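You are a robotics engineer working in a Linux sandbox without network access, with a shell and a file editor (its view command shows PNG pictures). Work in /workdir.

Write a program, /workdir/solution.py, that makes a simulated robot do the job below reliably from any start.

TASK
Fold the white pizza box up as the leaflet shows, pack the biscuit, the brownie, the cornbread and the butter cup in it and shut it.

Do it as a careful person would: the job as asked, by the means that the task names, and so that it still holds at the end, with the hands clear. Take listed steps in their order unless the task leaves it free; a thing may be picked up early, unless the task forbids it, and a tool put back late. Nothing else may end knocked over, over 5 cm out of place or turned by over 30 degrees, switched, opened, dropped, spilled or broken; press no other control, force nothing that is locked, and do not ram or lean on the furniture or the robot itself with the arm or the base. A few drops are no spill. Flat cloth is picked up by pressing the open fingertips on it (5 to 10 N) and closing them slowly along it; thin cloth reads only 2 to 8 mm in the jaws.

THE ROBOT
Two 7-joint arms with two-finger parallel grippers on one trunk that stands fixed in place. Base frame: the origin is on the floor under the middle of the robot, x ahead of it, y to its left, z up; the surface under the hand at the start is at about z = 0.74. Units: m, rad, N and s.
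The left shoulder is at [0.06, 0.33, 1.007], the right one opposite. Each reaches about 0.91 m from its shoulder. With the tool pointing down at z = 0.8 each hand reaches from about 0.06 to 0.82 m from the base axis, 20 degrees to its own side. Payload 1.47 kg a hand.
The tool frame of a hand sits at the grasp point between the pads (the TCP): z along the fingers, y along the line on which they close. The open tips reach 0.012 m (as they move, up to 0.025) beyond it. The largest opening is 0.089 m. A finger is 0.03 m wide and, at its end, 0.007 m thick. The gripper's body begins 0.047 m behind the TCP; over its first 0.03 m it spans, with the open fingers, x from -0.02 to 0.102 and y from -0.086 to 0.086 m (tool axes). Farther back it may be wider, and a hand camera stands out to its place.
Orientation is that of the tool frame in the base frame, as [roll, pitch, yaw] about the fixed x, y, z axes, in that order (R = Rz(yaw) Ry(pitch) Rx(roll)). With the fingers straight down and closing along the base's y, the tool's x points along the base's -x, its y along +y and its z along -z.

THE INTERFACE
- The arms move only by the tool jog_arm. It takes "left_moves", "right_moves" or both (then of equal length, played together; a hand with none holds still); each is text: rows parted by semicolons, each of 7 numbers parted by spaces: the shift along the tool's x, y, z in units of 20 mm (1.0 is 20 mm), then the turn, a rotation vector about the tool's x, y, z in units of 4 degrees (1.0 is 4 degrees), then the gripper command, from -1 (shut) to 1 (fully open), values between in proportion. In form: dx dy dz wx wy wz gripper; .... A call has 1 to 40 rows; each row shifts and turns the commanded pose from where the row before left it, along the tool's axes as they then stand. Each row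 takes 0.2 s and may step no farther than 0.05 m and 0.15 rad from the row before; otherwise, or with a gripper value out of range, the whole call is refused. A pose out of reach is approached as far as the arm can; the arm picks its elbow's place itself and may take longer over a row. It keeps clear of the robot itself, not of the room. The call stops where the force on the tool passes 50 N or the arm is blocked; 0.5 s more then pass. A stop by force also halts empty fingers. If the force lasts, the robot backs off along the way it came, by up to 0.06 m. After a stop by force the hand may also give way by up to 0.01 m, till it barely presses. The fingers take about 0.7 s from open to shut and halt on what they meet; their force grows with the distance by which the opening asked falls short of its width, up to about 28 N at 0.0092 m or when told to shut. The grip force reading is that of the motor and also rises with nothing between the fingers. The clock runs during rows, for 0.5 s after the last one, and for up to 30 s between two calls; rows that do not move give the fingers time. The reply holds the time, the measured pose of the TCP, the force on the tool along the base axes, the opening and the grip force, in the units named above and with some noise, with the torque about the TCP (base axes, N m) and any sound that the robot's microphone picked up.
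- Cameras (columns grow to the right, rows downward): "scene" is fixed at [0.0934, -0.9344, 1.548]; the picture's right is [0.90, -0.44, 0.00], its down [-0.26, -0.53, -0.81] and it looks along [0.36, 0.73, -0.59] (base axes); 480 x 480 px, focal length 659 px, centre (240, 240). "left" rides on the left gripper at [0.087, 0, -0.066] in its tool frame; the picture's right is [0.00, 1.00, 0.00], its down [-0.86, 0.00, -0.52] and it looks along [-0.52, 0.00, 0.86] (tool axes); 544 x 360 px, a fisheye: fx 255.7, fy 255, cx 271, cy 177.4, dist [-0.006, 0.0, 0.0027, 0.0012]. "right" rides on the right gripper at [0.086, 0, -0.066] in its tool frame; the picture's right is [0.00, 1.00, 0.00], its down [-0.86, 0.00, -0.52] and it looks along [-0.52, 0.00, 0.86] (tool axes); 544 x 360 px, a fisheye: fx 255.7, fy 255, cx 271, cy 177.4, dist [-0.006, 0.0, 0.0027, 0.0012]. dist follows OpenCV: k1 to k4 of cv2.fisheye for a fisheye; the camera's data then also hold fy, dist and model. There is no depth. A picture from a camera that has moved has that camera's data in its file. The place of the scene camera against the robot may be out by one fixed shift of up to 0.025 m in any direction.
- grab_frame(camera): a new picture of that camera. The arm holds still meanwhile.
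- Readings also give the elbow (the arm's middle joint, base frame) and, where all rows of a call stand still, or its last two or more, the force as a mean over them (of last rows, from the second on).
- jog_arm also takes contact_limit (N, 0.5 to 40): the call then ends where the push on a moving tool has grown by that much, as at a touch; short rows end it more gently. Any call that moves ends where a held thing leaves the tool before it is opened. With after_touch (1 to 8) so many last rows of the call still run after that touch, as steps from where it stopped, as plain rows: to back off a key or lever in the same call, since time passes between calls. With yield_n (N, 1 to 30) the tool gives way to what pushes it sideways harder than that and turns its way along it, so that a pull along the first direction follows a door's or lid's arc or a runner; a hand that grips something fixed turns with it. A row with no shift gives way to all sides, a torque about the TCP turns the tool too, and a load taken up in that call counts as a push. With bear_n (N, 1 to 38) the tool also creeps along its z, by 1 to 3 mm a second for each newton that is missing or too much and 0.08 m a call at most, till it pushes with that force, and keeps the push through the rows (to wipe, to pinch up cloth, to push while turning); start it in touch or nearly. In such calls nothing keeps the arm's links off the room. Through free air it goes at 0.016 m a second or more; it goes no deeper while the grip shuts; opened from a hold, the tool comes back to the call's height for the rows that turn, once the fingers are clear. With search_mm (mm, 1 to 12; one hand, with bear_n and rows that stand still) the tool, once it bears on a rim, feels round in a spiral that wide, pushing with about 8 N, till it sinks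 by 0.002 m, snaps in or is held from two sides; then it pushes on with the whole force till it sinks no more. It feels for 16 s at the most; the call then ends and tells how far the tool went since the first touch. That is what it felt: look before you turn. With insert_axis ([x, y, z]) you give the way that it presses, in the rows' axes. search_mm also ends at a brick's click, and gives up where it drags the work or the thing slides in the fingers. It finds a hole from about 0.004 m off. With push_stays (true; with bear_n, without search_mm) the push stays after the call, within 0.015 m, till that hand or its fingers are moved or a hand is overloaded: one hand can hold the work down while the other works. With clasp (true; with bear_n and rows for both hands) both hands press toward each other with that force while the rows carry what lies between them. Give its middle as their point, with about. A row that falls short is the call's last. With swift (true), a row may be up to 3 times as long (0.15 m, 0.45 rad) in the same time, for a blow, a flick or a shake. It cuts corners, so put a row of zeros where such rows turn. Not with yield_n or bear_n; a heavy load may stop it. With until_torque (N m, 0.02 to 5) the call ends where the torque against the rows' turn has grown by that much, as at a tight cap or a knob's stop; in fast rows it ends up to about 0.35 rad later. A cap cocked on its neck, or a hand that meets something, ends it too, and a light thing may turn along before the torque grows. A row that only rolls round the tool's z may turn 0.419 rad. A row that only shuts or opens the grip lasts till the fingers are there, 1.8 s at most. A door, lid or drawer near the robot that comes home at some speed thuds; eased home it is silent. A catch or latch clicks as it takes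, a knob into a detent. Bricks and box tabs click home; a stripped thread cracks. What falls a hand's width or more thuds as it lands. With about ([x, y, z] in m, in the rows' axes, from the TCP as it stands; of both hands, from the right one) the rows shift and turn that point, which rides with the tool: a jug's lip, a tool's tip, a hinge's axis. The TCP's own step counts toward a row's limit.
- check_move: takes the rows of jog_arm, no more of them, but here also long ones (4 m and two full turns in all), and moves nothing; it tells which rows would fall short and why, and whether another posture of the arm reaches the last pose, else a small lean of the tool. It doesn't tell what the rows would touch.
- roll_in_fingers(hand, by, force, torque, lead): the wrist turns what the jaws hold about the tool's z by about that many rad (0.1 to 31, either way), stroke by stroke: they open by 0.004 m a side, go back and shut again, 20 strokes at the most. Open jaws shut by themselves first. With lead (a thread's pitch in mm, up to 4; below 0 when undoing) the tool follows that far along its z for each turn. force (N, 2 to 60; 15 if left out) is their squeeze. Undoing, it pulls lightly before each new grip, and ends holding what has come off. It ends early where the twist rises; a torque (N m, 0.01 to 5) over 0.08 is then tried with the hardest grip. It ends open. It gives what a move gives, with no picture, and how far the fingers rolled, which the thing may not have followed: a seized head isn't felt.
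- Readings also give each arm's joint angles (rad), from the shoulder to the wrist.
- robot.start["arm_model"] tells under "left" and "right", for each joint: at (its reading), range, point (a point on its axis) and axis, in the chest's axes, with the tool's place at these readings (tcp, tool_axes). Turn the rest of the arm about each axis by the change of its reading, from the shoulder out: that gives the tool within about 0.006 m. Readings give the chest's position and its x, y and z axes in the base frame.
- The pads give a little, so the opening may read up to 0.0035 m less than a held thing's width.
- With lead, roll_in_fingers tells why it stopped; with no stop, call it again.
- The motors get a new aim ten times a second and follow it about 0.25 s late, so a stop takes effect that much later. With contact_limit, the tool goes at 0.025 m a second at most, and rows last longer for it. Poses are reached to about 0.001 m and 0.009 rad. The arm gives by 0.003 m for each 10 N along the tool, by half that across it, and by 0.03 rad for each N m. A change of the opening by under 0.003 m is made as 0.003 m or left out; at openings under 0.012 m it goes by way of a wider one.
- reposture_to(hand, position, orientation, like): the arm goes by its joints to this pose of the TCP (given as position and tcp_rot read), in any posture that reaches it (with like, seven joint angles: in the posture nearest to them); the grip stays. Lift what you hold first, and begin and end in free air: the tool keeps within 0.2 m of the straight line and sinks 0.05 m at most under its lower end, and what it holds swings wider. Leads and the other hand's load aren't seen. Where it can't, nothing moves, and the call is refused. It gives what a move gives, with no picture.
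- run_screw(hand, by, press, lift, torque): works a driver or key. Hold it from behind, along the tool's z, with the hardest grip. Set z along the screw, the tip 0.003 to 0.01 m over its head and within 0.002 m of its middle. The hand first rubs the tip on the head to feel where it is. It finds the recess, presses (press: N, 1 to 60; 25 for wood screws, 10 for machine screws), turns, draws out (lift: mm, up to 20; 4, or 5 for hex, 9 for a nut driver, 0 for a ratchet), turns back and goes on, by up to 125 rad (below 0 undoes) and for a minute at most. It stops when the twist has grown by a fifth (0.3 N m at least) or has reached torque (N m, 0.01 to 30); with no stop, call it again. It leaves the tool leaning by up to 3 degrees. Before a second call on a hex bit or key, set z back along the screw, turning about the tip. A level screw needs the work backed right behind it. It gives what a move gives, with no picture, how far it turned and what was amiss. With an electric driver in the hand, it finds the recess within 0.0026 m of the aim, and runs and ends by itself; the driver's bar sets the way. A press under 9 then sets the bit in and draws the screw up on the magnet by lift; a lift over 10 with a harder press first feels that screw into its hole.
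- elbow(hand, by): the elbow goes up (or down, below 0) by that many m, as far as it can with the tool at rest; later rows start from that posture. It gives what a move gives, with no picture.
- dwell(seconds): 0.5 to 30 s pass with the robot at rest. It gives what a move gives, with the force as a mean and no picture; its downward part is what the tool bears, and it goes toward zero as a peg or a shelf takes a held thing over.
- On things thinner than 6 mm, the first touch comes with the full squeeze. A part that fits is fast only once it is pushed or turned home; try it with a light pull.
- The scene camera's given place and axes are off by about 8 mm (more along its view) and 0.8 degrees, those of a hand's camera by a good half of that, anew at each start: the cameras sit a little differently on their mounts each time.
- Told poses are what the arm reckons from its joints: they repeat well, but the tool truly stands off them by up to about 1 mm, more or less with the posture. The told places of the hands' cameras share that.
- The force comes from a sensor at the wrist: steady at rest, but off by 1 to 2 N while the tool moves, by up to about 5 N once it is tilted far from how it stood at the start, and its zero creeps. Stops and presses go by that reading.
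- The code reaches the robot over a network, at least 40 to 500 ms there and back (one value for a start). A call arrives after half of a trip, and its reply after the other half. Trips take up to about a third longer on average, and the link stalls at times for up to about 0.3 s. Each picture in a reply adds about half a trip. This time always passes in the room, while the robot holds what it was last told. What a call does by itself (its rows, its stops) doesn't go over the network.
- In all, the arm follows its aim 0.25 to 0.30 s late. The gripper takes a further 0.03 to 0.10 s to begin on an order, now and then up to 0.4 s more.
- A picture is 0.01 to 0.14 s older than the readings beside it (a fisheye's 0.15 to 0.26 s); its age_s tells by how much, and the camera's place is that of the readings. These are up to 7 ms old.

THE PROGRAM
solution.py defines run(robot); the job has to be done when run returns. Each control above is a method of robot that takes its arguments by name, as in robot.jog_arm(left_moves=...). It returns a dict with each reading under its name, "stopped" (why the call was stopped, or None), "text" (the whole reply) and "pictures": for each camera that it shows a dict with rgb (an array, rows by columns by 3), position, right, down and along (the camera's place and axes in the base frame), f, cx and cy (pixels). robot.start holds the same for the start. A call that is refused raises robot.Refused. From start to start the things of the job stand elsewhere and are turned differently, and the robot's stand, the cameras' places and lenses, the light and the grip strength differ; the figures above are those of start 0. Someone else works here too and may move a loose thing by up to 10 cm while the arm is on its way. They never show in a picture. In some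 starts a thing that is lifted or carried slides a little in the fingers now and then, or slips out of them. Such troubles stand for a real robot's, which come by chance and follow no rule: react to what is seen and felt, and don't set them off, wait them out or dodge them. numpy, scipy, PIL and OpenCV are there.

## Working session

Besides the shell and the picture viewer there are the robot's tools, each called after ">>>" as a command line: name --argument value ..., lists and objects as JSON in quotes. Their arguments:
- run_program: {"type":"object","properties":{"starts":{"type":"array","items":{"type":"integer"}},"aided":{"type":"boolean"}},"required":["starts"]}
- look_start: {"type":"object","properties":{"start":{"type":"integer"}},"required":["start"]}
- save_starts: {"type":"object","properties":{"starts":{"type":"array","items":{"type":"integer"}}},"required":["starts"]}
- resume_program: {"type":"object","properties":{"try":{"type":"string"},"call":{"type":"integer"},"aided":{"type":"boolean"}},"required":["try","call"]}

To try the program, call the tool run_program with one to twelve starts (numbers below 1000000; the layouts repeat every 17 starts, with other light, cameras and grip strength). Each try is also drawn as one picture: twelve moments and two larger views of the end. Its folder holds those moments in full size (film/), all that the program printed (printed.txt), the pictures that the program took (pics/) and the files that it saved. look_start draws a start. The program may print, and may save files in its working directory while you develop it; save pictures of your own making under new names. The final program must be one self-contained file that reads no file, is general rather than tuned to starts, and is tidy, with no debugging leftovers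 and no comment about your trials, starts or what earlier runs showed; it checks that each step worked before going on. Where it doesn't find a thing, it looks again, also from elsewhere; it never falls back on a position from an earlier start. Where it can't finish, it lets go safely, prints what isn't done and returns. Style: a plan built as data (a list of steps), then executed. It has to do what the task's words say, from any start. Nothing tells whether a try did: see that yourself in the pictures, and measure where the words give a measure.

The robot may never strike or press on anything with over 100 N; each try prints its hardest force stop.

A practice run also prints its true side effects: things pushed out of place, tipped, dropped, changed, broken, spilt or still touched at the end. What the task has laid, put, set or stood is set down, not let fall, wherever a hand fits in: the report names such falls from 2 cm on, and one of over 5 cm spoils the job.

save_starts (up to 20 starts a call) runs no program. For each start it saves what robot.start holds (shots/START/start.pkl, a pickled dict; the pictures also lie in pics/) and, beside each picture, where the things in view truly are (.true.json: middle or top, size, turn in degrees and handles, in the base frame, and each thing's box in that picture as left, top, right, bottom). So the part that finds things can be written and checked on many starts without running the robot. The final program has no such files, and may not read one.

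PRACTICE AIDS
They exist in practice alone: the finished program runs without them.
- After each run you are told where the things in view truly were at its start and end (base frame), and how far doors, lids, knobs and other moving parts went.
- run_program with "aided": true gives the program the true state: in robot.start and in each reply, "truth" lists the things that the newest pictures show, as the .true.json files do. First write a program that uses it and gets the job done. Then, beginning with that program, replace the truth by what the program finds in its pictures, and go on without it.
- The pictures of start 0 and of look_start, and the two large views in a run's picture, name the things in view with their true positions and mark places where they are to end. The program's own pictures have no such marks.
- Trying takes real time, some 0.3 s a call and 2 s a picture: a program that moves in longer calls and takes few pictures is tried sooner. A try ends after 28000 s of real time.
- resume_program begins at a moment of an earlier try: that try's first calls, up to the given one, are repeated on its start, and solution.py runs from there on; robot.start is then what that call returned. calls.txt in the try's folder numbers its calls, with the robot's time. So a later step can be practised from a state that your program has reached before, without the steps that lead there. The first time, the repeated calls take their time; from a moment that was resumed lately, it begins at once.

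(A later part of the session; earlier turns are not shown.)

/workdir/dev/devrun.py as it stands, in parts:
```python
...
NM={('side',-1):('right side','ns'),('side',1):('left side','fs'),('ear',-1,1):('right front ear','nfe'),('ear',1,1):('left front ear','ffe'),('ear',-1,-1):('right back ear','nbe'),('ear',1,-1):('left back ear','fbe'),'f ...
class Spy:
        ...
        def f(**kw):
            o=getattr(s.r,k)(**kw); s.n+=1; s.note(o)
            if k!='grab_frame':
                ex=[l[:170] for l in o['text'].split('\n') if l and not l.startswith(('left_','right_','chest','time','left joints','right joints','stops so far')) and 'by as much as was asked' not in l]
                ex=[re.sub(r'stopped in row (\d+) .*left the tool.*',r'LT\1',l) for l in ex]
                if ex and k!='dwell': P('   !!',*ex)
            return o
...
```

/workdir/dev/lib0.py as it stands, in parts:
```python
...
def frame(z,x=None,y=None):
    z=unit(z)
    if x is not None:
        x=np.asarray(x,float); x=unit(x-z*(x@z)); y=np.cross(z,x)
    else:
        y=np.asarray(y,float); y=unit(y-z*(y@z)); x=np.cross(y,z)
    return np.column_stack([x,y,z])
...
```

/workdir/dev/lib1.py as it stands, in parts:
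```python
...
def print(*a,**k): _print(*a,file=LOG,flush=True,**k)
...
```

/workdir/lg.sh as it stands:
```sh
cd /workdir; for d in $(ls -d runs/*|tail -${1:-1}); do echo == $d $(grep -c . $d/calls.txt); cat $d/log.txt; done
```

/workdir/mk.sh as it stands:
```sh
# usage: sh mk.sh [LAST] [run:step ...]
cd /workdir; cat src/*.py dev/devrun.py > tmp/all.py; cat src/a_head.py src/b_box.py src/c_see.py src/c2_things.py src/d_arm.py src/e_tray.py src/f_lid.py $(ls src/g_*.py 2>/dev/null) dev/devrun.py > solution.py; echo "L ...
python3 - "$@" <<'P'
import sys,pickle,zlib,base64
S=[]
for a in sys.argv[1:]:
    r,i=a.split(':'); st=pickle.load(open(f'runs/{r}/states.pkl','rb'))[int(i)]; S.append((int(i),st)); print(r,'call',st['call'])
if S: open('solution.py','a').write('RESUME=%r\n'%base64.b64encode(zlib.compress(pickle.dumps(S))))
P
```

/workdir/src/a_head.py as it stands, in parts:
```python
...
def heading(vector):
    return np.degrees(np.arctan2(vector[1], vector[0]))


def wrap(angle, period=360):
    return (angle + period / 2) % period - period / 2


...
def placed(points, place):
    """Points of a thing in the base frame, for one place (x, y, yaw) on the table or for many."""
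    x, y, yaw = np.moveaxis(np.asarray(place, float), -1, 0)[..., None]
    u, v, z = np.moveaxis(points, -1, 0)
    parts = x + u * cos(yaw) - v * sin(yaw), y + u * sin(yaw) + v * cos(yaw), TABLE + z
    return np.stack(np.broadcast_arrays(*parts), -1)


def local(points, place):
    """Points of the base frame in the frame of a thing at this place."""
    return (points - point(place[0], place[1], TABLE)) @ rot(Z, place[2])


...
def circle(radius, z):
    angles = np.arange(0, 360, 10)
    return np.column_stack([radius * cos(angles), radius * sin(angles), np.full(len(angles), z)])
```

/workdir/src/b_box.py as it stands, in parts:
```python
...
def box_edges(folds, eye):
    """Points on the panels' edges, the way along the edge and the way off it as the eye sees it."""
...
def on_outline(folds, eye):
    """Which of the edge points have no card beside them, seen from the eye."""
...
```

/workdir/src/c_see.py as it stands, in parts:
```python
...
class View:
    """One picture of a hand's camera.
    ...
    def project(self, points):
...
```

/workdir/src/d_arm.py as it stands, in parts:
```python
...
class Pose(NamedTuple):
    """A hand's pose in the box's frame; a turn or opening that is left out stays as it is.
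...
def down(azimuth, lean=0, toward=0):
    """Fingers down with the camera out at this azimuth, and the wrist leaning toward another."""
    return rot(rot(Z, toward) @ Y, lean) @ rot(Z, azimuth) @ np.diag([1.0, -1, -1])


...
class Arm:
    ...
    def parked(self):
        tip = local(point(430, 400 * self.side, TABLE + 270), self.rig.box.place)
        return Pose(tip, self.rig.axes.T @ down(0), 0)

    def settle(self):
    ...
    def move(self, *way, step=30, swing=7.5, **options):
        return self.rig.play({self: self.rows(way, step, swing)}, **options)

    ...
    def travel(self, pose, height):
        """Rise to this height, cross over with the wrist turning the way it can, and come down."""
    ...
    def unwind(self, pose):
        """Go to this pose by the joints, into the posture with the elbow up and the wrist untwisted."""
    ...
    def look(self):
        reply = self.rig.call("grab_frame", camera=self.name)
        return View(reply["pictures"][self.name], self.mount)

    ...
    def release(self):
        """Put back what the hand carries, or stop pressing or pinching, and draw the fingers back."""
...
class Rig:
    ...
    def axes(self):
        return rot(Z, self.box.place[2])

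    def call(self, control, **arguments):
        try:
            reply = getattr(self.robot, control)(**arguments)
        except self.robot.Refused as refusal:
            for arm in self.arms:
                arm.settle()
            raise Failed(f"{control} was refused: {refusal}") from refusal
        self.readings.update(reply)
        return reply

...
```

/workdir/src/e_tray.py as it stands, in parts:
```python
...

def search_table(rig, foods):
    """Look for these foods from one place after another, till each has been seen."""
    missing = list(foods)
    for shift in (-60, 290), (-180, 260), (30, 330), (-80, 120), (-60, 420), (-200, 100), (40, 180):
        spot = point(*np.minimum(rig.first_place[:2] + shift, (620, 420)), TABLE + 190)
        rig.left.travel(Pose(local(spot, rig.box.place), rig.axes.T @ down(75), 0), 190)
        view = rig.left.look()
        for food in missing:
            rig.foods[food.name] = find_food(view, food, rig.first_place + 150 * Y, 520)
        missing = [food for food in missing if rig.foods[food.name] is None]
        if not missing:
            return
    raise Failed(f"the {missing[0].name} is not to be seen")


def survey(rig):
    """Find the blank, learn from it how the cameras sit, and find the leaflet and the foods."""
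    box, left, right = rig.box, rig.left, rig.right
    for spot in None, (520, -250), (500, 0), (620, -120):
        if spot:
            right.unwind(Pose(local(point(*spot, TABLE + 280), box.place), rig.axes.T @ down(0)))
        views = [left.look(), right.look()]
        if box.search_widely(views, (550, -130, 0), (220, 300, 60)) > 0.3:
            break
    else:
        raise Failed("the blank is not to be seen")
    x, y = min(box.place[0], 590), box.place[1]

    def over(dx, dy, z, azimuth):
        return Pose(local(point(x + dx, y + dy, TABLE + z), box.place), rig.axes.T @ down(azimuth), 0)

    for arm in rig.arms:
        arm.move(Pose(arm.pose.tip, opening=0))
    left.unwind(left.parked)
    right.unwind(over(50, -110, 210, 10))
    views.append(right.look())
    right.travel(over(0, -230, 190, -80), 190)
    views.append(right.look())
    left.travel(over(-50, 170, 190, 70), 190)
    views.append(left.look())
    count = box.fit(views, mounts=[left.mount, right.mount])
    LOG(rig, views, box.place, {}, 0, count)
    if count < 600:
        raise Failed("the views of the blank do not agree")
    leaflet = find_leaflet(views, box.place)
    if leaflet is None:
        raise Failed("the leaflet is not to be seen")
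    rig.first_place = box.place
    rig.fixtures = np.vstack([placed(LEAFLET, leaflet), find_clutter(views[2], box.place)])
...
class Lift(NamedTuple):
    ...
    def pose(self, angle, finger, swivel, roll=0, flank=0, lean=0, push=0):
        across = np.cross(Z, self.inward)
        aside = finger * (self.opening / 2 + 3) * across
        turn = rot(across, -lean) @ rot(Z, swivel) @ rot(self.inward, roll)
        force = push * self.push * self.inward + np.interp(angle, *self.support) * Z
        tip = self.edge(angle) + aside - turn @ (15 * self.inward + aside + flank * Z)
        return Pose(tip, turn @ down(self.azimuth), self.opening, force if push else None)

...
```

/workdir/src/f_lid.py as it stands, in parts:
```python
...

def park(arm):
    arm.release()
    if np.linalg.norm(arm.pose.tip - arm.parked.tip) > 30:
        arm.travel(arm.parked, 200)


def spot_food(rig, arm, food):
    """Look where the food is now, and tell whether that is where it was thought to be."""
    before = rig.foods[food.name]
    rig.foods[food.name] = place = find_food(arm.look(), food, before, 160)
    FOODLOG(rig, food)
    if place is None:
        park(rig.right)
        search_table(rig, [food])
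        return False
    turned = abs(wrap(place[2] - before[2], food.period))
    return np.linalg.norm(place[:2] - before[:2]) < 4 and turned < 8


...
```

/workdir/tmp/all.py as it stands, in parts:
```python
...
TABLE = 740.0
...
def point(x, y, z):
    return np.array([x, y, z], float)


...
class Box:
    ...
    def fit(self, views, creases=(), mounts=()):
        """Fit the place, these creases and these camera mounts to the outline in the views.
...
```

```bash
cd /workdir && sh lg.sh 3
```

```text
== runs/049_start0 75
#0 find the blank, the leaflet and the foods call 0 t=0
 loc 0.00 938 e[0.4 1.6 -0.1]
#1 fold the near side up call 13 t=25
 loc 0.27 88 e[3.7 1.4 -0. ]
push L[-153.3 31.6 0.6] F[-1.7 -0.8 0.2] e[3.7 1.4 -0. ]
push L[-153. 31.8 0.9] F[-6.3 -1.4 0.1] e[3.7 1.4 -0. ]
push L[-152.8 31.7 0.7] F[-8.2 -0.6 1. ] e[3.7 1.4 -0. ]
walk L[-151.1 32.9 3.5] F[-9.7 0.1 -1.3] e[4.7 1.5 -0. ] ns=7
walk L[-151.2 30.1 3.8] F[-7.4 0.3 -2. ] e[4.7 1.5 -0. ]
walk L[-147.6 30.2 4.9] F[-10. -0.4 -3.5] e[4.7 1.5 -0. ] ns=16
walk L[-143. 30.9 12.6] F[-9.1 -0.4 -2.2] e[4.7 1.5 -0. ] ns=26
walk L[-133.9 31. 25.9] F[-6.4 -0.6 -1. ] e[4.7 1.5 -0. ] ns=46
peak L[-73.9 29.7 26.6] F[-1.8 -1.6 4. ] e[4.7 1.5 -0. ] ns=135
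   !! LT4
#2 bring the blank within reach call 37 t=78
shift [-10. 0. 0.] cost 2 was 10 e[4.7 1.5 -0. ] ns=79
 loc 0.49 201 e[1.7 0.9 0.2]
shifted R[-91.4 -10.2 14. ] F[0.6 0. 0.6] e[0.6 2.3 -0. ] ns=90
#3 fold the far side up call 49 t=102
 loc 0.48 156 e[-1.4 1.3 -0.2] ns=79
push R[155.6 -21. 0.3] F[2.3 -1. 5.2] e[-1.4 1.3 -0.2]
push R[154.6 -21.1 0.5] F[6.8 -0.6 4.8] e[-1.4 1.3 -0.2]
push R[154.5 -21.1 0.4] F[7.7 -0.2 4.4] e[-1.4 1.3 -0.2]
walk R[152.5 -21.4 3.1] F[8.7 -0.9 1.1] e[-2.3 1.2 -0.2] fs=6
walk R[153. -18.4 3.3] F[8.5 0.2 1. ] e[-2.3 1.2 -0.2]
walk R[150.2 -18.8 4. ] F[11.1 0.3 -2.4] e[-3.3 1.2 -0.2] fs=11
walk R[146.2 -20.1 12. ] F[11.1 -0.5 -2.2] e[-4.3 1.1 -0.2] fs=21
walk R[137.7 -20.2 27.1] F[8.2 0.2 -0.3] e[-4.3 1.1 -0.2] fs=42
peak R[76.1 -20.4 27.6] F[2.3 -0.6 3.9] e[-4.3 1.1 -0.2] fs=135
END e[-4.3 1.1 -0.2] fs=79
last e[-4.3 1.1 -0.2]
== runs/049_start2 76
#0 find the blank, the leaflet and the foods call 0 t=0
 loc 0.00 928 e[0. -1. -0.3]
#1 fold the near side up call 13 t=28
 loc 0.30 101 e[0.6 1.4 -0.4]
push L[-155.7 32.4 0.4] F[-4.6 -0.2 0.9] e[0.6 1.4 -0.4]
push L[-155.5 32.4 0.5] F[-8.6 0. 0.2] e[0.6 1.4 -0.4]
push L[-155.3 32.2 0.5] F[-8.4 0. 0.1] e[0.6 1.4 -0.4]
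walk L[-154.3 33. 3.1] F[-10. 1. -1.5] e[1.5 1.8 -0.4] ns=7
walk L[-154.5 30.4 3.4] F[-8.7 0.4 -2.1] e[1.5 1.8 -0.4]
walk L[-151. 30.5 4.4] F[-8.7 -0.2 -3.4] e[1.5 1.8 -0.4] ns=15
walk L[-145.7 31.3 13.5] F[-10.8 0.6 -0.6] e[1.5 1.8 -0.4] ns=28
walk L[-136.6 31.5 26.4] F[-6.4 0.2 -0.5] e[1.5 1.8 -0.4] ns=46
peak L[-75.5 28.5 26.8] F[-2.7 -1.9 5.1] e[1.5 1.8 -0.4] ns=136 nfe=-3 nbe=-3
   !! LT4
#2 bring the blank within reach call 37 t=77
shift [-50. 30. 3.] cost 21 was 190 e[1.5 1.8 -0.4] ns=79 nfe=-1 nbe=-1
 loc 0.52 229 e[2.3 -1.8 0.1]
shifted R[-92.3 -10.4 14. ] F[-0.4 -0.4 0.5] e[-0.6 -1.2 -0.4] ns=90
#3 fold the far side up call 49 t=102
 loc 0.59 212 e[-0.9 -3.4 -0.1] ns=79
push R[156.2 -21.6 -0. ] F[2.1 -1. 5. ] e[-0.9 -3.4 -0.1]
push R[155.2 -21.5 0.3] F[7.4 -0.3 5.2] e[-0.9 -3.4 -0.1]
push R[155.1 -21.5 0.3] F[7.4 -0.6 4.9] e[-0.9 -3.4 -0.1]
walk R[154.3 -21.7 3.1] F[9.4 -0.6 1.5] e[-0.9 -3.4 -0.1] fs=7
walk R[154.5 -18.7 3.1] F[9.1 0.7 1.3] e[-0.9 -3.4 -0.1]
walk R[151.4 -19.2 3.4] F[9.5 0.2 -2.2] e[-2.2 -2.8 -0.1] fs=12
walk R[147.4 -20.7 12.2] F[11.2 1.1 -1.7] e[-2.2 -2.8 -0.1] fs=23
walk R[138.6 -20.2 27.1] F[7.9 -0. 0.5] e[-2.2 -2.8 -0.1] fs=44
peak R[77.7 -20. 28.1] F[1.3 -0.4 5. ] e[-3.1 -3.1 -1.1] fs=135
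   !! LT3
END e[-3.1 -3.1 -0.1] fs=79
last e[-3.1 -3.1 -0.1]
== runs/049_start8 78
#0 find the blank, the leaflet and the foods call 0 t=0
 loc 0.00 822 e[-1. -1.2 0.1]
#1 fold the near side up call 15 t=30
 loc 0.28 110 e[0.5 -3. 0.4]
push L[-156.5 31.9 0.6] F[-7. 0.1 0.8] e[0.5 -3. 0.4]
push L[-156.2 32.1 0.7] F[-8.5 -0.2 -0.7] e[0.5 -3. 0.4]
push L[-156.1 32.1 0.5] F[-8.7 -0.1 -0.5] e[0.5 -3. 0.4]
walk L[-155.2 32.3 3.6] F[-9.3 1.2 -1.7] e[0.5 -3. 0.4] ns=7
walk L[-155.1 29.9 3.6] F[-8.8 1.4 -1.4] e[0.5 -3. 0.4]
walk L[-151.2 29.8 5.2] F[-10.2 0.7 -2.9] e[1.4 -2.6 0.4] ns=16
walk L[-146.2 30.7 14.3] F[-9.7 0.8 -1.2] e[1.4 -2.6 0.4] ns=29
walk L[-137.2 30.6 26.1] F[-6.8 -0. -0.2] e[1.8 -3.5 0.4] ns=47
peak L[-75.2 30.9 26.1] F[-5.4 1.7 4.5] e[1.8 -3.5 0.4] ns=138 nfe=-7 nbe=-7
   !! LT4
#2 bring the blank within reach call 39 t=81
shift [40. 50. -21.] cost 6 was 82 e[1.8 -3.5 0.4] ns=81 nfe=-1 nbe=-1
 loc 0.59 199 e[0. 1.2 0.4]
shifted R[-90.8 -10.2 13.6] F[-0.1 -1.4 3.4] e[0.8 0.9 0.4] ns=90
#3 fold the far side up call 51 t=108
 loc 0.51 193 e[-1.2 -2.8 0. ] ns=81
push R[155.8 -20.9 1.7] F[4.6 -0.2 3.1] e[-1.2 -2.8 0. ]
push R[155.5 -20.9 1.7] F[8.6 0. 3.1] e[-1.2 -2.8 0. ]
push R[155.5 -20.9 1.7] F[8.6 0.1 3. ] e[-1.2 -2.8 0. ]
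walk R[154.6 -21.4 4.3] F[9.5 0.1 -1. ] e[-1.9 -2.1 0. ] fs=7
walk R[155. -18.8 4.2] F[7.6 -0.4 -0.7] e[-1.9 -2.1 0. ]
walk R[151.6 -19. 4.9] F[10.7 -1. -2.8] e[-1.9 -2.1 0. ] fs=14
walk R[146.9 -19.9 12.7] F[11.5 -0.8 -0.8] e[-1.9 -2.1 0. ] fs=25
walk R[137.9 -19.7 26.5] F[7.7 -2.3 0.5] e[-1.9 -2.1 0. ] fs=45
peak R[76. -18.3 26.7] F[3.5 0.1 5.2] e[-2.6 -2.8 -1. ] fs=137 ffe=-5 fbe=-5
   !! LT3
END e[-2.6 -2.8 -1. ] fs=80 ffe=-1 fbe=-1
last e[-2.6 -2.8 -1. ]
```

```bash
cd /workdir && cat > dev/off.py <<'P'
import pickle,time,json,glob,sys
DBG=[]
exec(''.join(open('/workdir/src/'+f).read() for f in('a_head.py','b_box.py','c_see.py','c2_things.py')))
np.set_printoptions(precision=1,suppress=True,linewidth=200)
exec([l for l in open('/workdir/dev/devrun.py') if l.startswith('NM=')][0])
def load(r): return pickle.load(open(f'/workdir/runs/{r}/rec.pkl','rb'))
def tplace(T):
    t=T.get('white pizza box')
    if not t: return
    yaw=wrap(t['yaw']-180); A=[wrap(heading(T[k]['axis'])-yaw,90) for k in('right side','left side','front wall','back wall') if k in T and 'axis' in T[k]]
    return np.array([t['centre'][0]*1000,t['centre'][1]*1000,yaw+(np.mean(A) if A else 0)])
def tfolds(T,f): return {k:T[v[0]]['now'] if v[0] in T else f.get(k,0) for k,v in NM.items() if k in f or v[0] in T and abs(T[v[0]]['now'])>3}
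def draw(view,place,folds,sc=2,col=(0,0,255),im=None):
    if im is None: im=cv2.resize(np.asarray(view.picture['rgb'],np.uint8)[...,::-1],None,fx=sc,fy=sc,interpolation=cv2.INTER_CUBIC)
    eye=local(view.eye,place); p=box_edges(folds,eye)[0,on_outline(folds,eye)]
    for q in view.project(placed(p,place)):
        if abs(q).max()<2000: cv2.circle(im,tuple(int(x) for x in((q+.5)*sc-.5)*16),16,col,-1,cv2.LINE_AA,4)
    return im
def sheet(ims,cols=2):
    ims=[cv2.rotate(i,cv2.ROTATE_180) for i in ims]
    while len(ims)%cols: ims.append(ims[0]*0)
    cv2.imwrite('/workdir/tmp/a.png',np.vstack([np.hstack(ims[k:k+cols]) for k in range(0,len(ims),cols)]))
P
cat > tmp/v1.py <<'P'
exec(open('/workdir/dev/off.py').read())
R=load('049_start0'); print(R[0]['truth']['right side'],R[0]['truth']['white pizza box']); print([m for m in R[0]['mounts'][:2]])
ims=[]
for r,ks in((R[0],(2,3,4)),(R[1],(0,1)),(R[3],(1,))):
    for k in ks: ims.append(draw(View(r['pics'][k],r['mounts'][k]),tplace(r['truth']),tfolds(r['truth'],r['folds']),1.6))
sheet(ims)
P
python3 tmp/v1.py
```

```text
Traceback (most recent call last):
  File "/workdir/tmp/v1.py", line 2, in <module>
    R=load('049_start0'); print(R[0]['truth']['right side'],R[0]['truth']['white pizza box']); print([m for m in R[0]['mounts'][:2]])
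                                ~~~~~~~~~~~~~^^^^^^^^^^^^^^
KeyError: 'right side'
```

View /workdir/tmp/a.png

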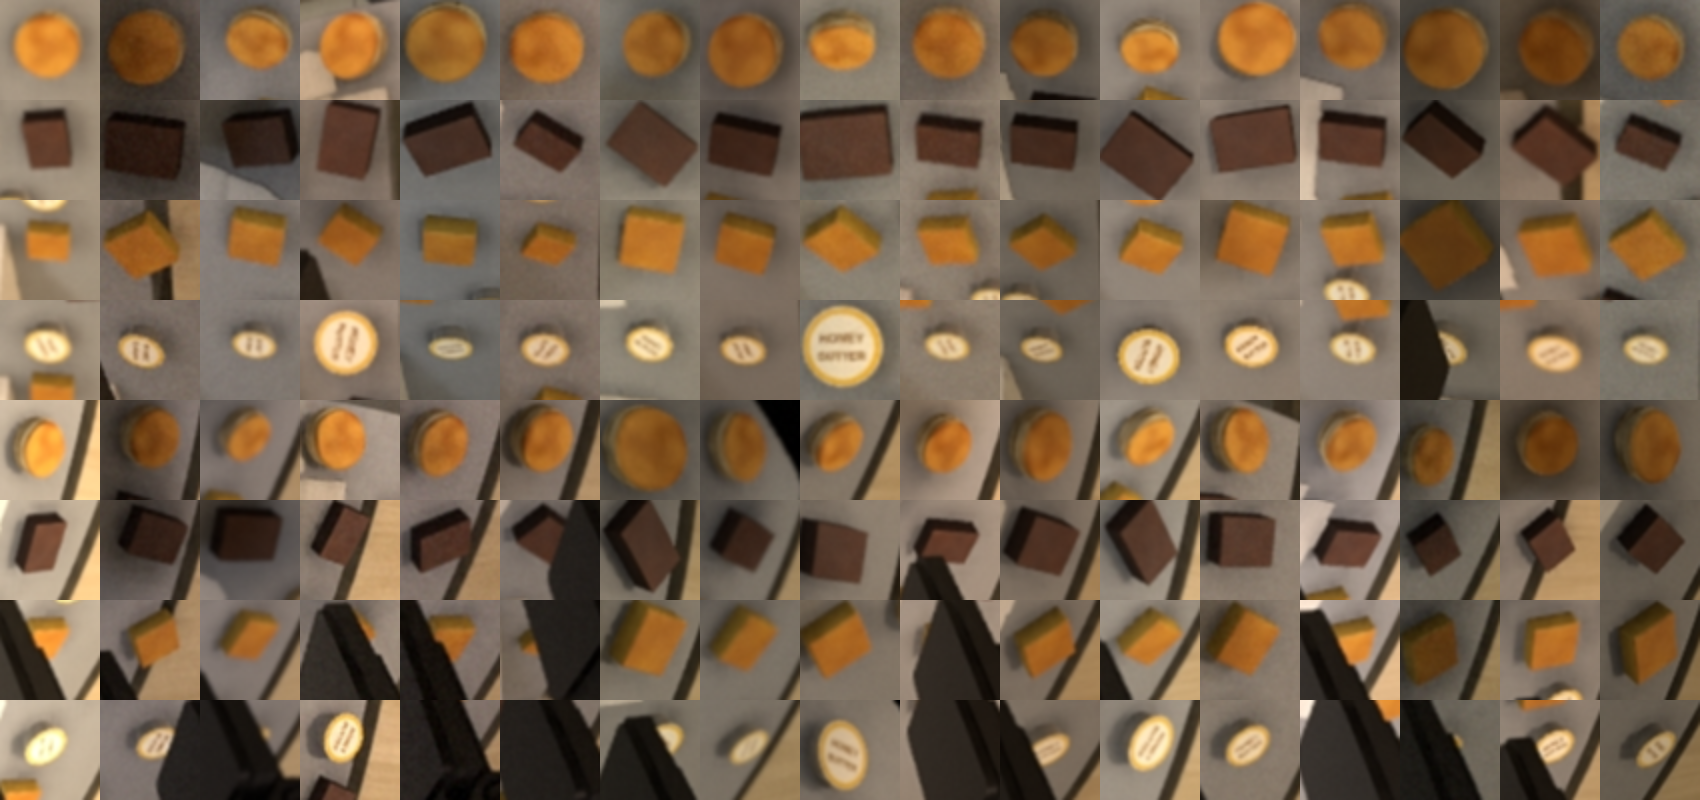

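```bash
cd /workdir && sed -i "s/R\[0\]\['truth'\]\['right side'\]/R[1]['truth']['right side']/" tmp/v1.py && python3 tmp/v1.py
```

```text
{'name': 'white pizza box right side', 'centre': [0.412, -0.012, 0.742], 'moves': 'turns', 'axis': [0.05, 1.0, 0.0], 'pivot': [0.436, -0.013, 0.741], 'now': 0.0, 'shut_open': [90.0, 0.0]} {'name': 'white pizza box', 'centre': [0.528, -0.017, 0.741], 'size': [0.183, 0.193, 0.003], 'yaw': 177.0, 'tilt': 0, 'foot_top_z': [0.74, 0.743]}
[array([ 5. ,  2.1,  2.8,  0. , -0.4,  0.2,  0.2]), array([ 1. ,  0.4,  0.9, -0.3, -0.2, -0.4, -0.3])]
```

View /workdir/tmp/a.png

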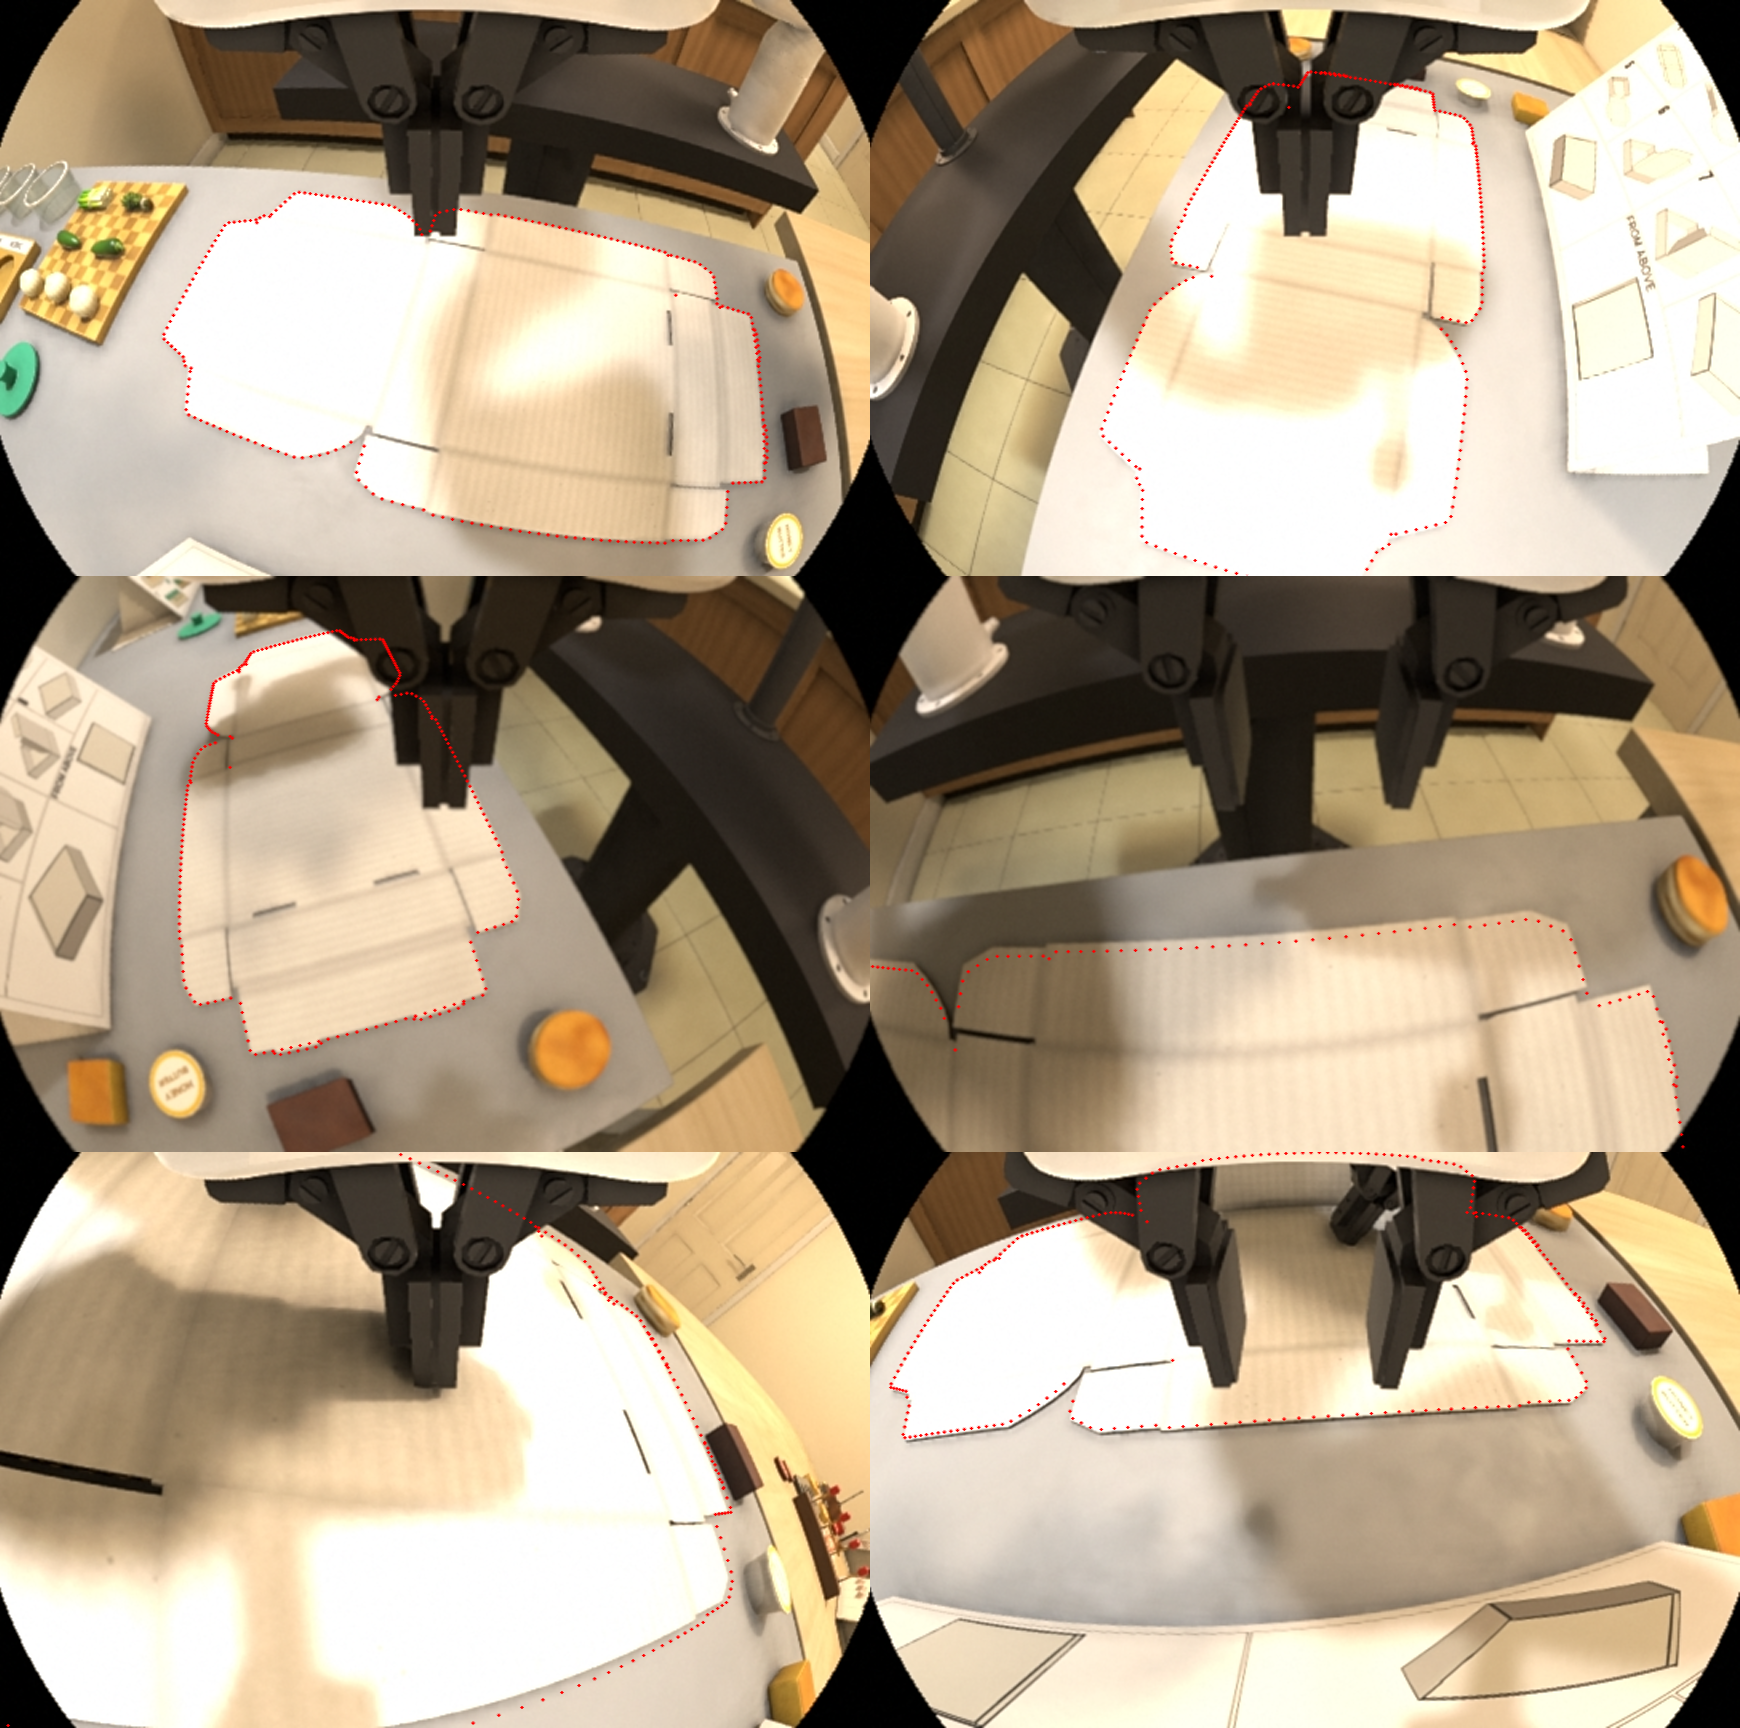

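```bash
cd /workdir && python3 - <<'P'
p='src/e_tray.py'; s=open(p).read()
a=s.index("    x, y = min(box.place[0], 590)"); b=s.index("    count = box.fit(views, mounts")
s=s[:a]+'''    middle = point(np.clip(box.place[0], 490, 600), box.place[1], TABLE)
    for arm in rig.arms:
        arm.move(Pose(arm.pose.tip, opening=0))
        arm.unwind(arm.parked)
    for arm in right, left:
        for *spot, azimuth in SURVEY_SPOTS[arm.name]:
            arm.travel(rig.upright(middle + spot, azimuth), spot[2])
            views.append(arm.look())
        if arm is right:
            park(arm)
'''+s[b:]
s=s.replace('''def search_table''','''SURVEY_SPOTS = {"right": [(50, -110, 210, 10), (0, -230, 190, -80), (-90, -110, 60, -80), (90, -150, 70, 15),
                          (-60, -170, 90, 90)],
                "left": [(-50, 170, 190, 70), (-90, 130, 55, 75), (-120, 110, 55, -10), (-40, 170, 80, -100)]}


def park(arm):
    arm.release()
    if np.linalg.norm(arm.pose.tip - arm.parked.tip) > 30:
        arm.travel(arm.parked, 200)


def search_table''')
s=s.replace("rig.left.travel(Pose(local(spot, rig.box.place), rig.axes.T @ down(75), 0), 190)","rig.left.travel(rig.upright(spot, 75), 190)")
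s=s.replace("right.unwind(Pose(local(point(*spot, TABLE + 280), box.place), rig.axes.T @ down(0)))","right.unwind(rig.upright(point(*spot, TABLE + 280), 0))")
open(p,'w').write(s)
p='src/f_lid.py'; s=open(p).read()
a=s.index("def park"); b=s.index("def spot_food"); s=s[:a]+s[b:]
open(p,'w').write(s)
p='src/d_arm.py'; s=open(p).read()
s=s.replace('''        tip = local(point(430, 400 * self.side, TABLE + 270), self.rig.box.place)
        return Pose(tip, self.rig.axes.T @ down(0), 0)
''','''        return self.rig.upright(point(430, 400 * self.side, TABLE + 270), 0)
''').replace('''    def call(self, control''','''    def upright(self, spot, azimuth):
        """The pose of shut fingers that point down, from a spot and an azimuth in the base frame."""
        return Pose(local(spot, self.box.place), self.axes.T @ down(azimuth), 0)

    def call(self, control''')
open(p,'w').write(s)
P
sh mk.sh 1; python3 dev/fake2.py "range(0,17)" | tail -n +18
```

```text
time 59
survey:791  ikerr 907(#2) q7 177(#2)
```

```bash
cd /workdir && sh mk.sh 11; cat > lg.sh <<'P'
# usage: sh lg.sh n [from-step] [exclude-regex]
cd /workdir; for d in $(ls -d runs/*|tail -${1:-1}); do echo == $d; sed -n "/^#${2:-[0-9]*} /,\$p" $d/log.txt | grep -Ev "${3:-^push|^walk|!! LT[0-9]*\$}" | sed -E 's/^(#[0-9]+) .* call/\1 call/'; done
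P
```

```text
(no output)
```

>>> run_program --starts '[1,4,11,12]' --aided true

```text
start 1: the program ran to its end; ended at 61 s after 28 calls; force stops 0; side effects: none; picture: runs/050_start1/film.png
truly, at the start (base frame, m): white pizza box middle [0.519, -0.238, 0.741], turned -167.0 degrees; biscuit middle [0.406, 0.048, 0.752], turned 104.0 degrees; white pizza box inside top [0.519, -0.24, 0.743], turned -167.0 degrees; brownie middle [0.486, 0.056, 0.751], turned -100.0 degrees; cornbread middle [0.65, 0.106, 0.752], turned 122.0 degrees; butter cup middle [0.727, -0.006, 0.75], turned -13.0 degrees; white pizza box right side middle [0.406, -0.263, 0.741], turned to 0.0 degrees (shut 90.0, open 0.0); white pizza box right front ear middle [0.379, -0.144, 0.741], turned to -0.0 degrees (shut 90.0, open 0.0); white pizza box front wall middle [0.492, -0.12, 0.741], turned to -0.0 degrees (shut 90.0, open 0.0); white pizza box wall top middle [0.486, -0.094, 0.741], turned to -0.0 degrees (shut 90.0, open 0.0); white pizza box inner wall middle [0.481, -0.067, 0.741], turned to 0.0 degrees (shut 90.0, open 0.0); white pizza box right back ear middle [0.432, -0.381, 0.741], turned to 0.0 degrees (shut 90.0, open 0.0); white pizza box back wall middle [0.545, -0.356, 0.741], turned to -0.0 degrees (shut 90.0, open 0.0); white pizza box left side middle [0.631, -0.213, 0.741], turned to 0.0 degrees (shut 90.0, open 0.0); white pizza box left front ear middle [0.605, -0.094, 0.741], turned to -0.0 degrees (shut 90.0, open 0.0); sausage slice middle [0.566, 0.395, 0.745], turned 60.0 degrees
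truly, at the end (base frame, m): white pizza box middle [0.519, -0.238, 0.741], turned -167.0 degrees; biscuit middle [0.406, 0.048, 0.752], turned 104.0 degrees; white pizza box inside top [0.519, -0.24, 0.743], turned -167.0 degrees; brownie middle [0.486, 0.056, 0.751], turned -100.0 degrees; cornbread middle [0.65, 0.106, 0.752], turned 122.0 degrees; butter cup middle [0.727, -0.006, 0.75], turned -13.0 degrees; white pizza box inner wall middle [0.481, -0.067, 0.741], turned to 0.0 degrees (shut 90.0, open 0.0); white pizza box wall top middle [0.486, -0.094, 0.741], turned to -0.0 degrees (shut 90.0, open 0.0); white pizza box front wall middle [0.492, -0.12, 0.741], turned to -0.0 degrees (shut 90.0, open 0.0); white pizza box right front ear middle [0.379, -0.144, 0.741], turned to -0.0 degrees (shut 90.0, open 0.0); white pizza box left front ear middle [0.605, -0.094, 0.741], turned to -0.0 degrees (shut 90.0, open 0.0); white pizza box right side middle [0.406, -0.263, 0.741], turned to 0.0 degrees (shut 90.0, open 0.0); white pizza box left side middle [0.631, -0.213, 0.741], turned to 0.0 degrees (shut 90.0, open 0.0); white pizza box right back ear middle [0.432, -0.381, 0.741], turned to 0.0 degrees (shut 90.0, open 0.0); white pizza box right lid wing middle [0.467, -0.495, 0.741], turned to 0.0 degrees (shut 90.0, open 0.0); white pizza box back wall middle [0.545, -0.356, 0.741], turned to -0.0 degrees (shut 90.0, open 0.0)
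truly, parts that move: white pizza box right side turns from 90 (shut) to 0 (open) degrees: 0 at the start, 0 to 0 on the way, 0 at the end; white pizza box right front ear turns from 90 (shut) to 0 (open) degrees: -0 at the start, -0 to -0 on the way, -0 at the end; white pizza box front wall turns from 90 (shut) to 0 (open) degrees: -0 at the start, -0 to -0 on the way, -0 at the end; white pizza box wall top turns from 90 (shut) to 0 (open) degrees: -0 at the start, -0 to -0 on the way, -0 at the end; white pizza box inner wall turns from 90 (shut) to 0 (open) degrees: 0 at the start, 0 to 0 on the way, 0 at the end; white pizza box right back ear turns from 90 (shut) to 0 (open) degrees: 0 at the start, 0 to 0 on the way, 0 at the end; white pizza box back wall turns from 90 (shut) to 0 (open) degrees: -0 at the start, -0 to -0 on the way, -0 at the end; white pizza box left side turns from 90 (shut) to 0 (open) degrees: 0 at the start, 0 to 0 on the way, 0 at the end

start 4: the program ran to its end; ended at 325 s after 125 calls; force stops 0; side effects: pie box is still touched; picture: runs/050_start4/film.png
truly, at the start (base frame, m): white pizza box middle [0.641, -0.22, 0.741], turned -174.0 degrees; biscuit middle [0.491, 0.078, 0.752], turned -39.0 degrees; white pizza box inside top [0.641, -0.222, 0.743], turned -174.0 degrees; brownie middle [0.598, 0.11, 0.751], turned -68.0 degrees; cornbread middle [0.761, 0.054, 0.752], turned -98.0 degrees; butter cup middle [0.882, 0.089, 0.75], turned -74.0 degrees; white pizza box right side middle [0.526, -0.232, 0.741], turned to 0.0 degrees (shut 90.0, open 0.0); white pizza box right front ear middle [0.514, -0.11, 0.741], turned to -0.0 degrees (shut 90.0, open 0.0); white pizza box right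 back ear middle [0.538, -0.351, 0.741], turned to 0.0 degrees (shut 90.0, open 0.0); white pizza box front wall middle [0.629, -0.1, 0.741], turned to -0.0 degrees (shut 90.0, open 0.0); white pizza box wall top middle [0.627, -0.073, 0.741], turned to -0.0 degrees (shut 90.0, open 0.0); white pizza box inner wall middle [0.624, -0.046, 0.741], turned to 0.0 degrees (shut 90.0, open 0.0); white pizza box back wall middle [0.653, -0.341, 0.741], turned to -0.0 degrees (shut 90.0, open 0.0); white pizza box right lid wing middle [0.559, -0.469, 0.741], turned to 0.0 degrees (shut 90.0, open 0.0); white pizza box left side middle [0.756, -0.209, 0.741], turned to 0.0 degrees (shut 90.0, open 0.0); white pizza box left front ear middle [0.744, -0.087, 0.741], turned to -0.0 degrees (shut 90.0, open 0.0)
truly, at the end (base frame, m): white pizza box middle [0.581, -0.231, 0.741], turned -178.0 degrees; biscuit middle [0.491, 0.078, 0.752], turned -39.0 degrees; white pizza box inside top [0.581, -0.233, 0.743], turned -178.0 degrees; brownie middle [0.598, 0.11, 0.751], turned -68.0 degrees; cornbread middle [0.761, 0.054, 0.752], turned -98.0 degrees; butter cup middle [0.882, 0.089, 0.75], turned -74.0 degrees; white pizza box back wall middle [0.585, -0.352, 0.741], turned to 0.0 degrees (shut 90.0, open 0.0); white pizza box right back ear middle [0.515, -0.327, 0.77], turned to 89.5 degrees (shut 90.0, open 0.0); white pizza box left back ear middle [0.653, -0.324, 0.77], turned to 85.9 degrees (shut 90.0, open 0.0); white pizza box right side middle [0.485, -0.234, 0.765], turned to 79.8 degrees (shut 90.0, open 0.0); white pizza box left side middle [0.676, -0.228, 0.765], turned to 79.4 degrees (shut 90.0, open 0.0); white pizza box inner wall middle [0.574, -0.056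, 0.742], turned to -0.0 degrees (shut 90.0, open 0.0); white pizza box wall top middle [0.575, -0.083, 0.742], turned to -0.0 degrees (shut 90.0, open 0.0); white pizza box right front ear middle [0.507, -0.127, 0.77], turned to 62.7 degrees (shut 90.0, open 0.0); white pizza box front wall middle [0.576, -0.11, 0.742], turned to 0.0 degrees (shut 90.0, open 0.0); white pizza box left front ear middle [0.647, -0.122, 0.77], turned to 62.3 degrees (shut 90.0, open 0.0)
truly, parts that move: white pizza box right side turns from 90 (shut) to 0 (open) degrees: 0 at the start, 0 to 135.9 on the way, 79.8 at the end; white pizza box right front ear turns from 90 (shut) to 0 (open) degrees: -0 at the start, -3 to 112 on the way, 62.7 at the end; white pizza box right back ear turns from 90 (shut) to 0 (open) degrees: 0 at the start, -3 to 157.1 on the way, 89.5 at the end; white pizza box front wall turns from 90 (shut) to 0 (open) degrees: -0 at the start, -0 to -0 on the way, 0 at the end; white pizza box wall top turns from 90 (shut) to 0 (open) degrees: -0 at the start, -0 to -0 on the way, -0 at the end; white pizza box inner wall turns from 90 (shut) to 0 (open) degrees: 0 at the start, 0 to 0 on the way, -0 at the end; white pizza box back wall turns from 90 (shut) to 0 (open) degrees: -0 at the start, -0 to -0 on the way, 0 at the end; white pizza box right lid wing turns from 90 (shut) to 0 (open) degrees: 0 at the start, 0 to 0 on the way, 0 at the end

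start 11: the program ran to its end; ended at 232 s after 101 calls; force stops 0; side effects: pie box is still touched; picture: runs/050_start11/film.png
truly, at the start (base frame, m): white pizza box middle [0.547, -0.102, 0.741], turned 143.0 degrees; biscuit middle [0.612, 0.192, 0.752], turned -134.0 degrees; white pizza box inside top [0.546, -0.104, 0.743], turned 143.0 degrees; brownie middle [0.406, 0.199, 0.751], turned 51.0 degrees; cornbread middle [0.706, 0.193, 0.752], turned -120.0 degrees; butter cup middle [0.499, 0.2, 0.75], turned -22.0 degrees; white pizza box right back ear middle [0.383, -0.13, 0.741], turned to 0.0 degrees (shut 90.0, open 0.0); white pizza box right side middle [0.455, -0.033, 0.741], turned to 0.0 degrees (shut 90.0, open 0.0); white pizza box back wall middle [0.475, -0.199, 0.741], turned to -0.0 degrees (shut 90.0, open 0.0); white pizza box right lid wing middle [0.32, -0.232, 0.741], turned to 0.0 degrees (shut 90.0, open 0.0); white pizza box lid middle [0.406, -0.292, 0.741], turned to 0.0 degrees (shut 90.0, open 0.0); white pizza box right front ear middle [0.528, 0.065, 0.741], turned to -0.0 degrees (shut 90.0, open 0.0); white pizza box left back ear middle [0.568, -0.268, 0.741], turned to 0.0 degrees (shut 90.0, open 0.0); white pizza box front wall middle [0.619, -0.006, 0.741], turned to -0.0 degrees (shut 90.0, open 0.0); white pizza box left side middle [0.64, -0.172, 0.741], turned to 0.0 degrees (shut 90.0, open 0.0); white pizza box wall top middle [0.636, 0.016, 0.741], turned to -0.0 degrees (shut 90.0, open 0.0)
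truly, at the end (base frame, m): white pizza box middle [0.545, -0.103, 0.741], turned 142.0 degrees; biscuit middle [0.612, 0.192, 0.752], turned -134.0 degrees; white pizza box inside top [0.544, -0.104, 0.743], turned 142.0 degrees; brownie middle [0.406, 0.199, 0.751], turned 51.0 degrees; cornbread middle [0.706, 0.193, 0.752], turned -120.0 degrees; butter cup middle [0.499, 0.2, 0.75], turned -22.0 degrees; white pizza box left front ear middle [0.697, -0.066, 0.765], turned to -0.8 degrees (shut 90.0, open 0.0); white pizza box back wall middle [0.47, -0.198, 0.741], turned to 0.0 degrees (shut 90.0, open 0.0); white pizza box right back ear middle [0.432, -0.132, 0.771], turned to 91.4 degrees (shut 90.0, open 0.0); white pizza box left back ear middle [0.543, -0.221, 0.771], turned to 88.0 degrees (shut 90.0, open 0.0); white pizza box right side middle [0.468, -0.043, 0.765], turned to 76.8 degrees (shut 90.0, open 0.0); white pizza box left side middle [0.622, -0.162, 0.765], turned to 75.7 degrees (shut 90.0, open 0.0); leaflet middle [0.844, -0.103, 0.873], turned -92.0 degrees; white pizza box front wall middle [0.619, -0.007, 0.742], turned to 0.0 degrees (shut 90.0, open 0.0); white pizza box wall top middle [0.636, 0.014, 0.742], turned to -0.0 degrees (shut 90.0, open 0.0); white pizza box inner wall middle [0.652, 0.036, 0.742], turned to -0.0 degrees (shut 90.0, open 0.0)
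truly, parts that move: white pizza box right back ear turns from 90 (shut) to 0 (open) degrees: 0 at the start, -2.9 to 159.7 on the way, 91.4 at the end; white pizza box right side turns from 90 (shut) to 0 (open) degrees: 0 at the start, 0 to 135.9 on the way, 76.8 at the end; white pizza box back wall turns from 90 (shut) to 0 (open) degrees: -0 at the start, -0 to -0 on the way, 0 at the end; white pizza box right lid wing turns from 90 (shut) to 0 (open) degrees: 0 at the start, 0 to 0 on the way, 0 at the end; white pizza box lid turns from 90 (shut) to 0 (open) degrees: 0 at the start, 0 to 0 on the way, 0 at the end; white pizza box right front ear turns from 90 (shut) to 0 (open) degrees: -0 at the start, -2.9 to -0 on the way, -1.1 at the end; white pizza box left back ear turns from 90 (shut) to 0 (open) degrees: 0 at the start, -5.2 to 156.1 on the way, 88 at the end; white pizza box front wall turns from 90 (shut) to 0 (open) degrees: -0 at the start, -0 to -0 on the way, 0 at the end

start 12: the program ran to its end; ended at 302 s after 127 calls; force stops 0; side effects: pie box is still touched; picture: runs/050_start12/film.png
truly, at the start (base frame, m): white pizza box middle [0.442, -0.111, 0.741], turned 172.0 degrees; biscuit middle [0.334, 0.171, 0.752], turned 3.0 degrees; white pizza box inside top [0.442, -0.113, 0.743], turned 172.0 degrees; brownie middle [0.406, 0.145, 0.751], turned -83.0 degrees; cornbread middle [0.542, 0.133, 0.752], turned -110.0 degrees; butter cup middle [0.642, 0.151, 0.75], turned 132.0 degrees; white pizza box back wall middle [0.427, -0.231, 0.741], turned to -0.0 degrees (shut 90.0, open 0.0); white pizza box left side middle [0.557, -0.126, 0.741], turned to 0.0 degrees (shut 90.0, open 0.0);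 white pizza box right side middle [0.328, -0.096, 0.741], turned to 0.0 degrees (shut 90.0, open 0.0); white pizza box left back ear middle [0.541, -0.246, 0.741], turned to 0.0 degrees (shut 90.0, open 0.0); white pizza box front wall middle [0.458, 0.008, 0.741], turned to -0.0 degrees (shut 90.0, open 0.0); white pizza box right back ear middle [0.312, -0.215, 0.741], turned to 0.0 degrees (shut 90.0, open 0.0); white pizza box wall top middle [0.462, 0.036, 0.741], turned to -0.0 degrees (shut 90.0, open 0.0); white pizza box left front ear middle [0.573, -0.005, 0.741], turned to -0.0 degrees (shut 90.0, open 0.0); white pizza box right front ear middle [0.344, 0.025, 0.741], turned to -0.0 degrees (shut 90.0, open 0.0); white pizza box inner wall middle [0.465, 0.062, 0.741], turned to 0.0 degrees (shut 90.0, open 0.0)
truly, at the end (base frame, m): white pizza box middle [0.45, -0.113, 0.741], turned -168.0 degrees; biscuit middle [0.334, 0.171, 0.752], turned 3.0 degrees; white pizza box inside top [0.451, -0.114, 0.743], turned -168.0 degrees; brownie middle [0.406, 0.145, 0.751], turned -83.0 degrees; cornbread middle [0.542, 0.133, 0.752], turned -110.0 degrees; butter cup middle [0.642, 0.151, 0.75], turned 132.0 degrees; white pizza box back wall middle [0.476, -0.231, 0.741], turned to 0.0 degrees (shut 90.0, open 0.0); white pizza box right back ear middle [0.397, -0.219, 0.774], turned to 90.0 degrees (shut 90.0, open 0.0); white pizza box left back ear middle [0.54, -0.191, 0.772], turned to 85.7 degrees (shut 90.0, open 0.0); white pizza box right side middle [0.352, -0.134, 0.764], turned to 68.6 degrees (shut 90.0, open 0.0); white pizza box left side middle [0.546, -0.092, 0.765], turned to 75.0 degrees (shut 90.0, open 0.0); white pizza box inner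 wall middle [0.414, 0.059, 0.742], turned to -0.0 degrees (shut 90.0, open 0.0); white pizza box wall top middle [0.419, 0.032, 0.742], turned to -0.0 degrees (shut 90.0, open 0.0); white pizza box right front ear middle [0.353, -0.023, 0.773], turned to 60.1 degrees (shut 90.0, open 0.0); white pizza box front wall middle [0.425, 0.006, 0.742], turned to 0.0 degrees (shut 90.0, open 0.0); white pizza box left front ear middle [0.499, 0.007, 0.771], turned to 62.1 degrees (shut 90.0, open 0.0)
truly, parts that move: white pizza box back wall turns from 90 (shut) to 0 (open) degrees: -0 at the start, -0 to -0 on the way, 0 at the end; white pizza box left side turns from 90 (shut) to 0 (open) degrees: 0 at the start, 0 to 136.1 on the way, 75 at the end; white pizza box right side turns from 90 (shut) to 0 (open) degrees: 0 at the start, 0 to 136 on the way, 68.6 at the end; white pizza box left back ear turns from 90 (shut) to 0 (open) degrees: 0 at the start, -3.4 to 151.7 on the way, 85.7 at the end; white pizza box front wall turns from 90 (shut) to 0 (open) degrees: -0 at the start, -0 to 0.1 on the way, 0 at the end; white pizza box right back ear turns from 90 (shut) to 0 (open) degrees: 0 at the start, -3.1 to 158.8 on the way, 90 at the end; white pizza box wall top turns from 90 (shut) to 0 (open) degrees: -0 at the start, -0 to -0 on the way, -0 at the end; white pizza box left front ear turns from 90 (shut) to 0 (open) degrees: -0 at the start, -3.4 to 112.1 on the way, 62.1 at the end
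```

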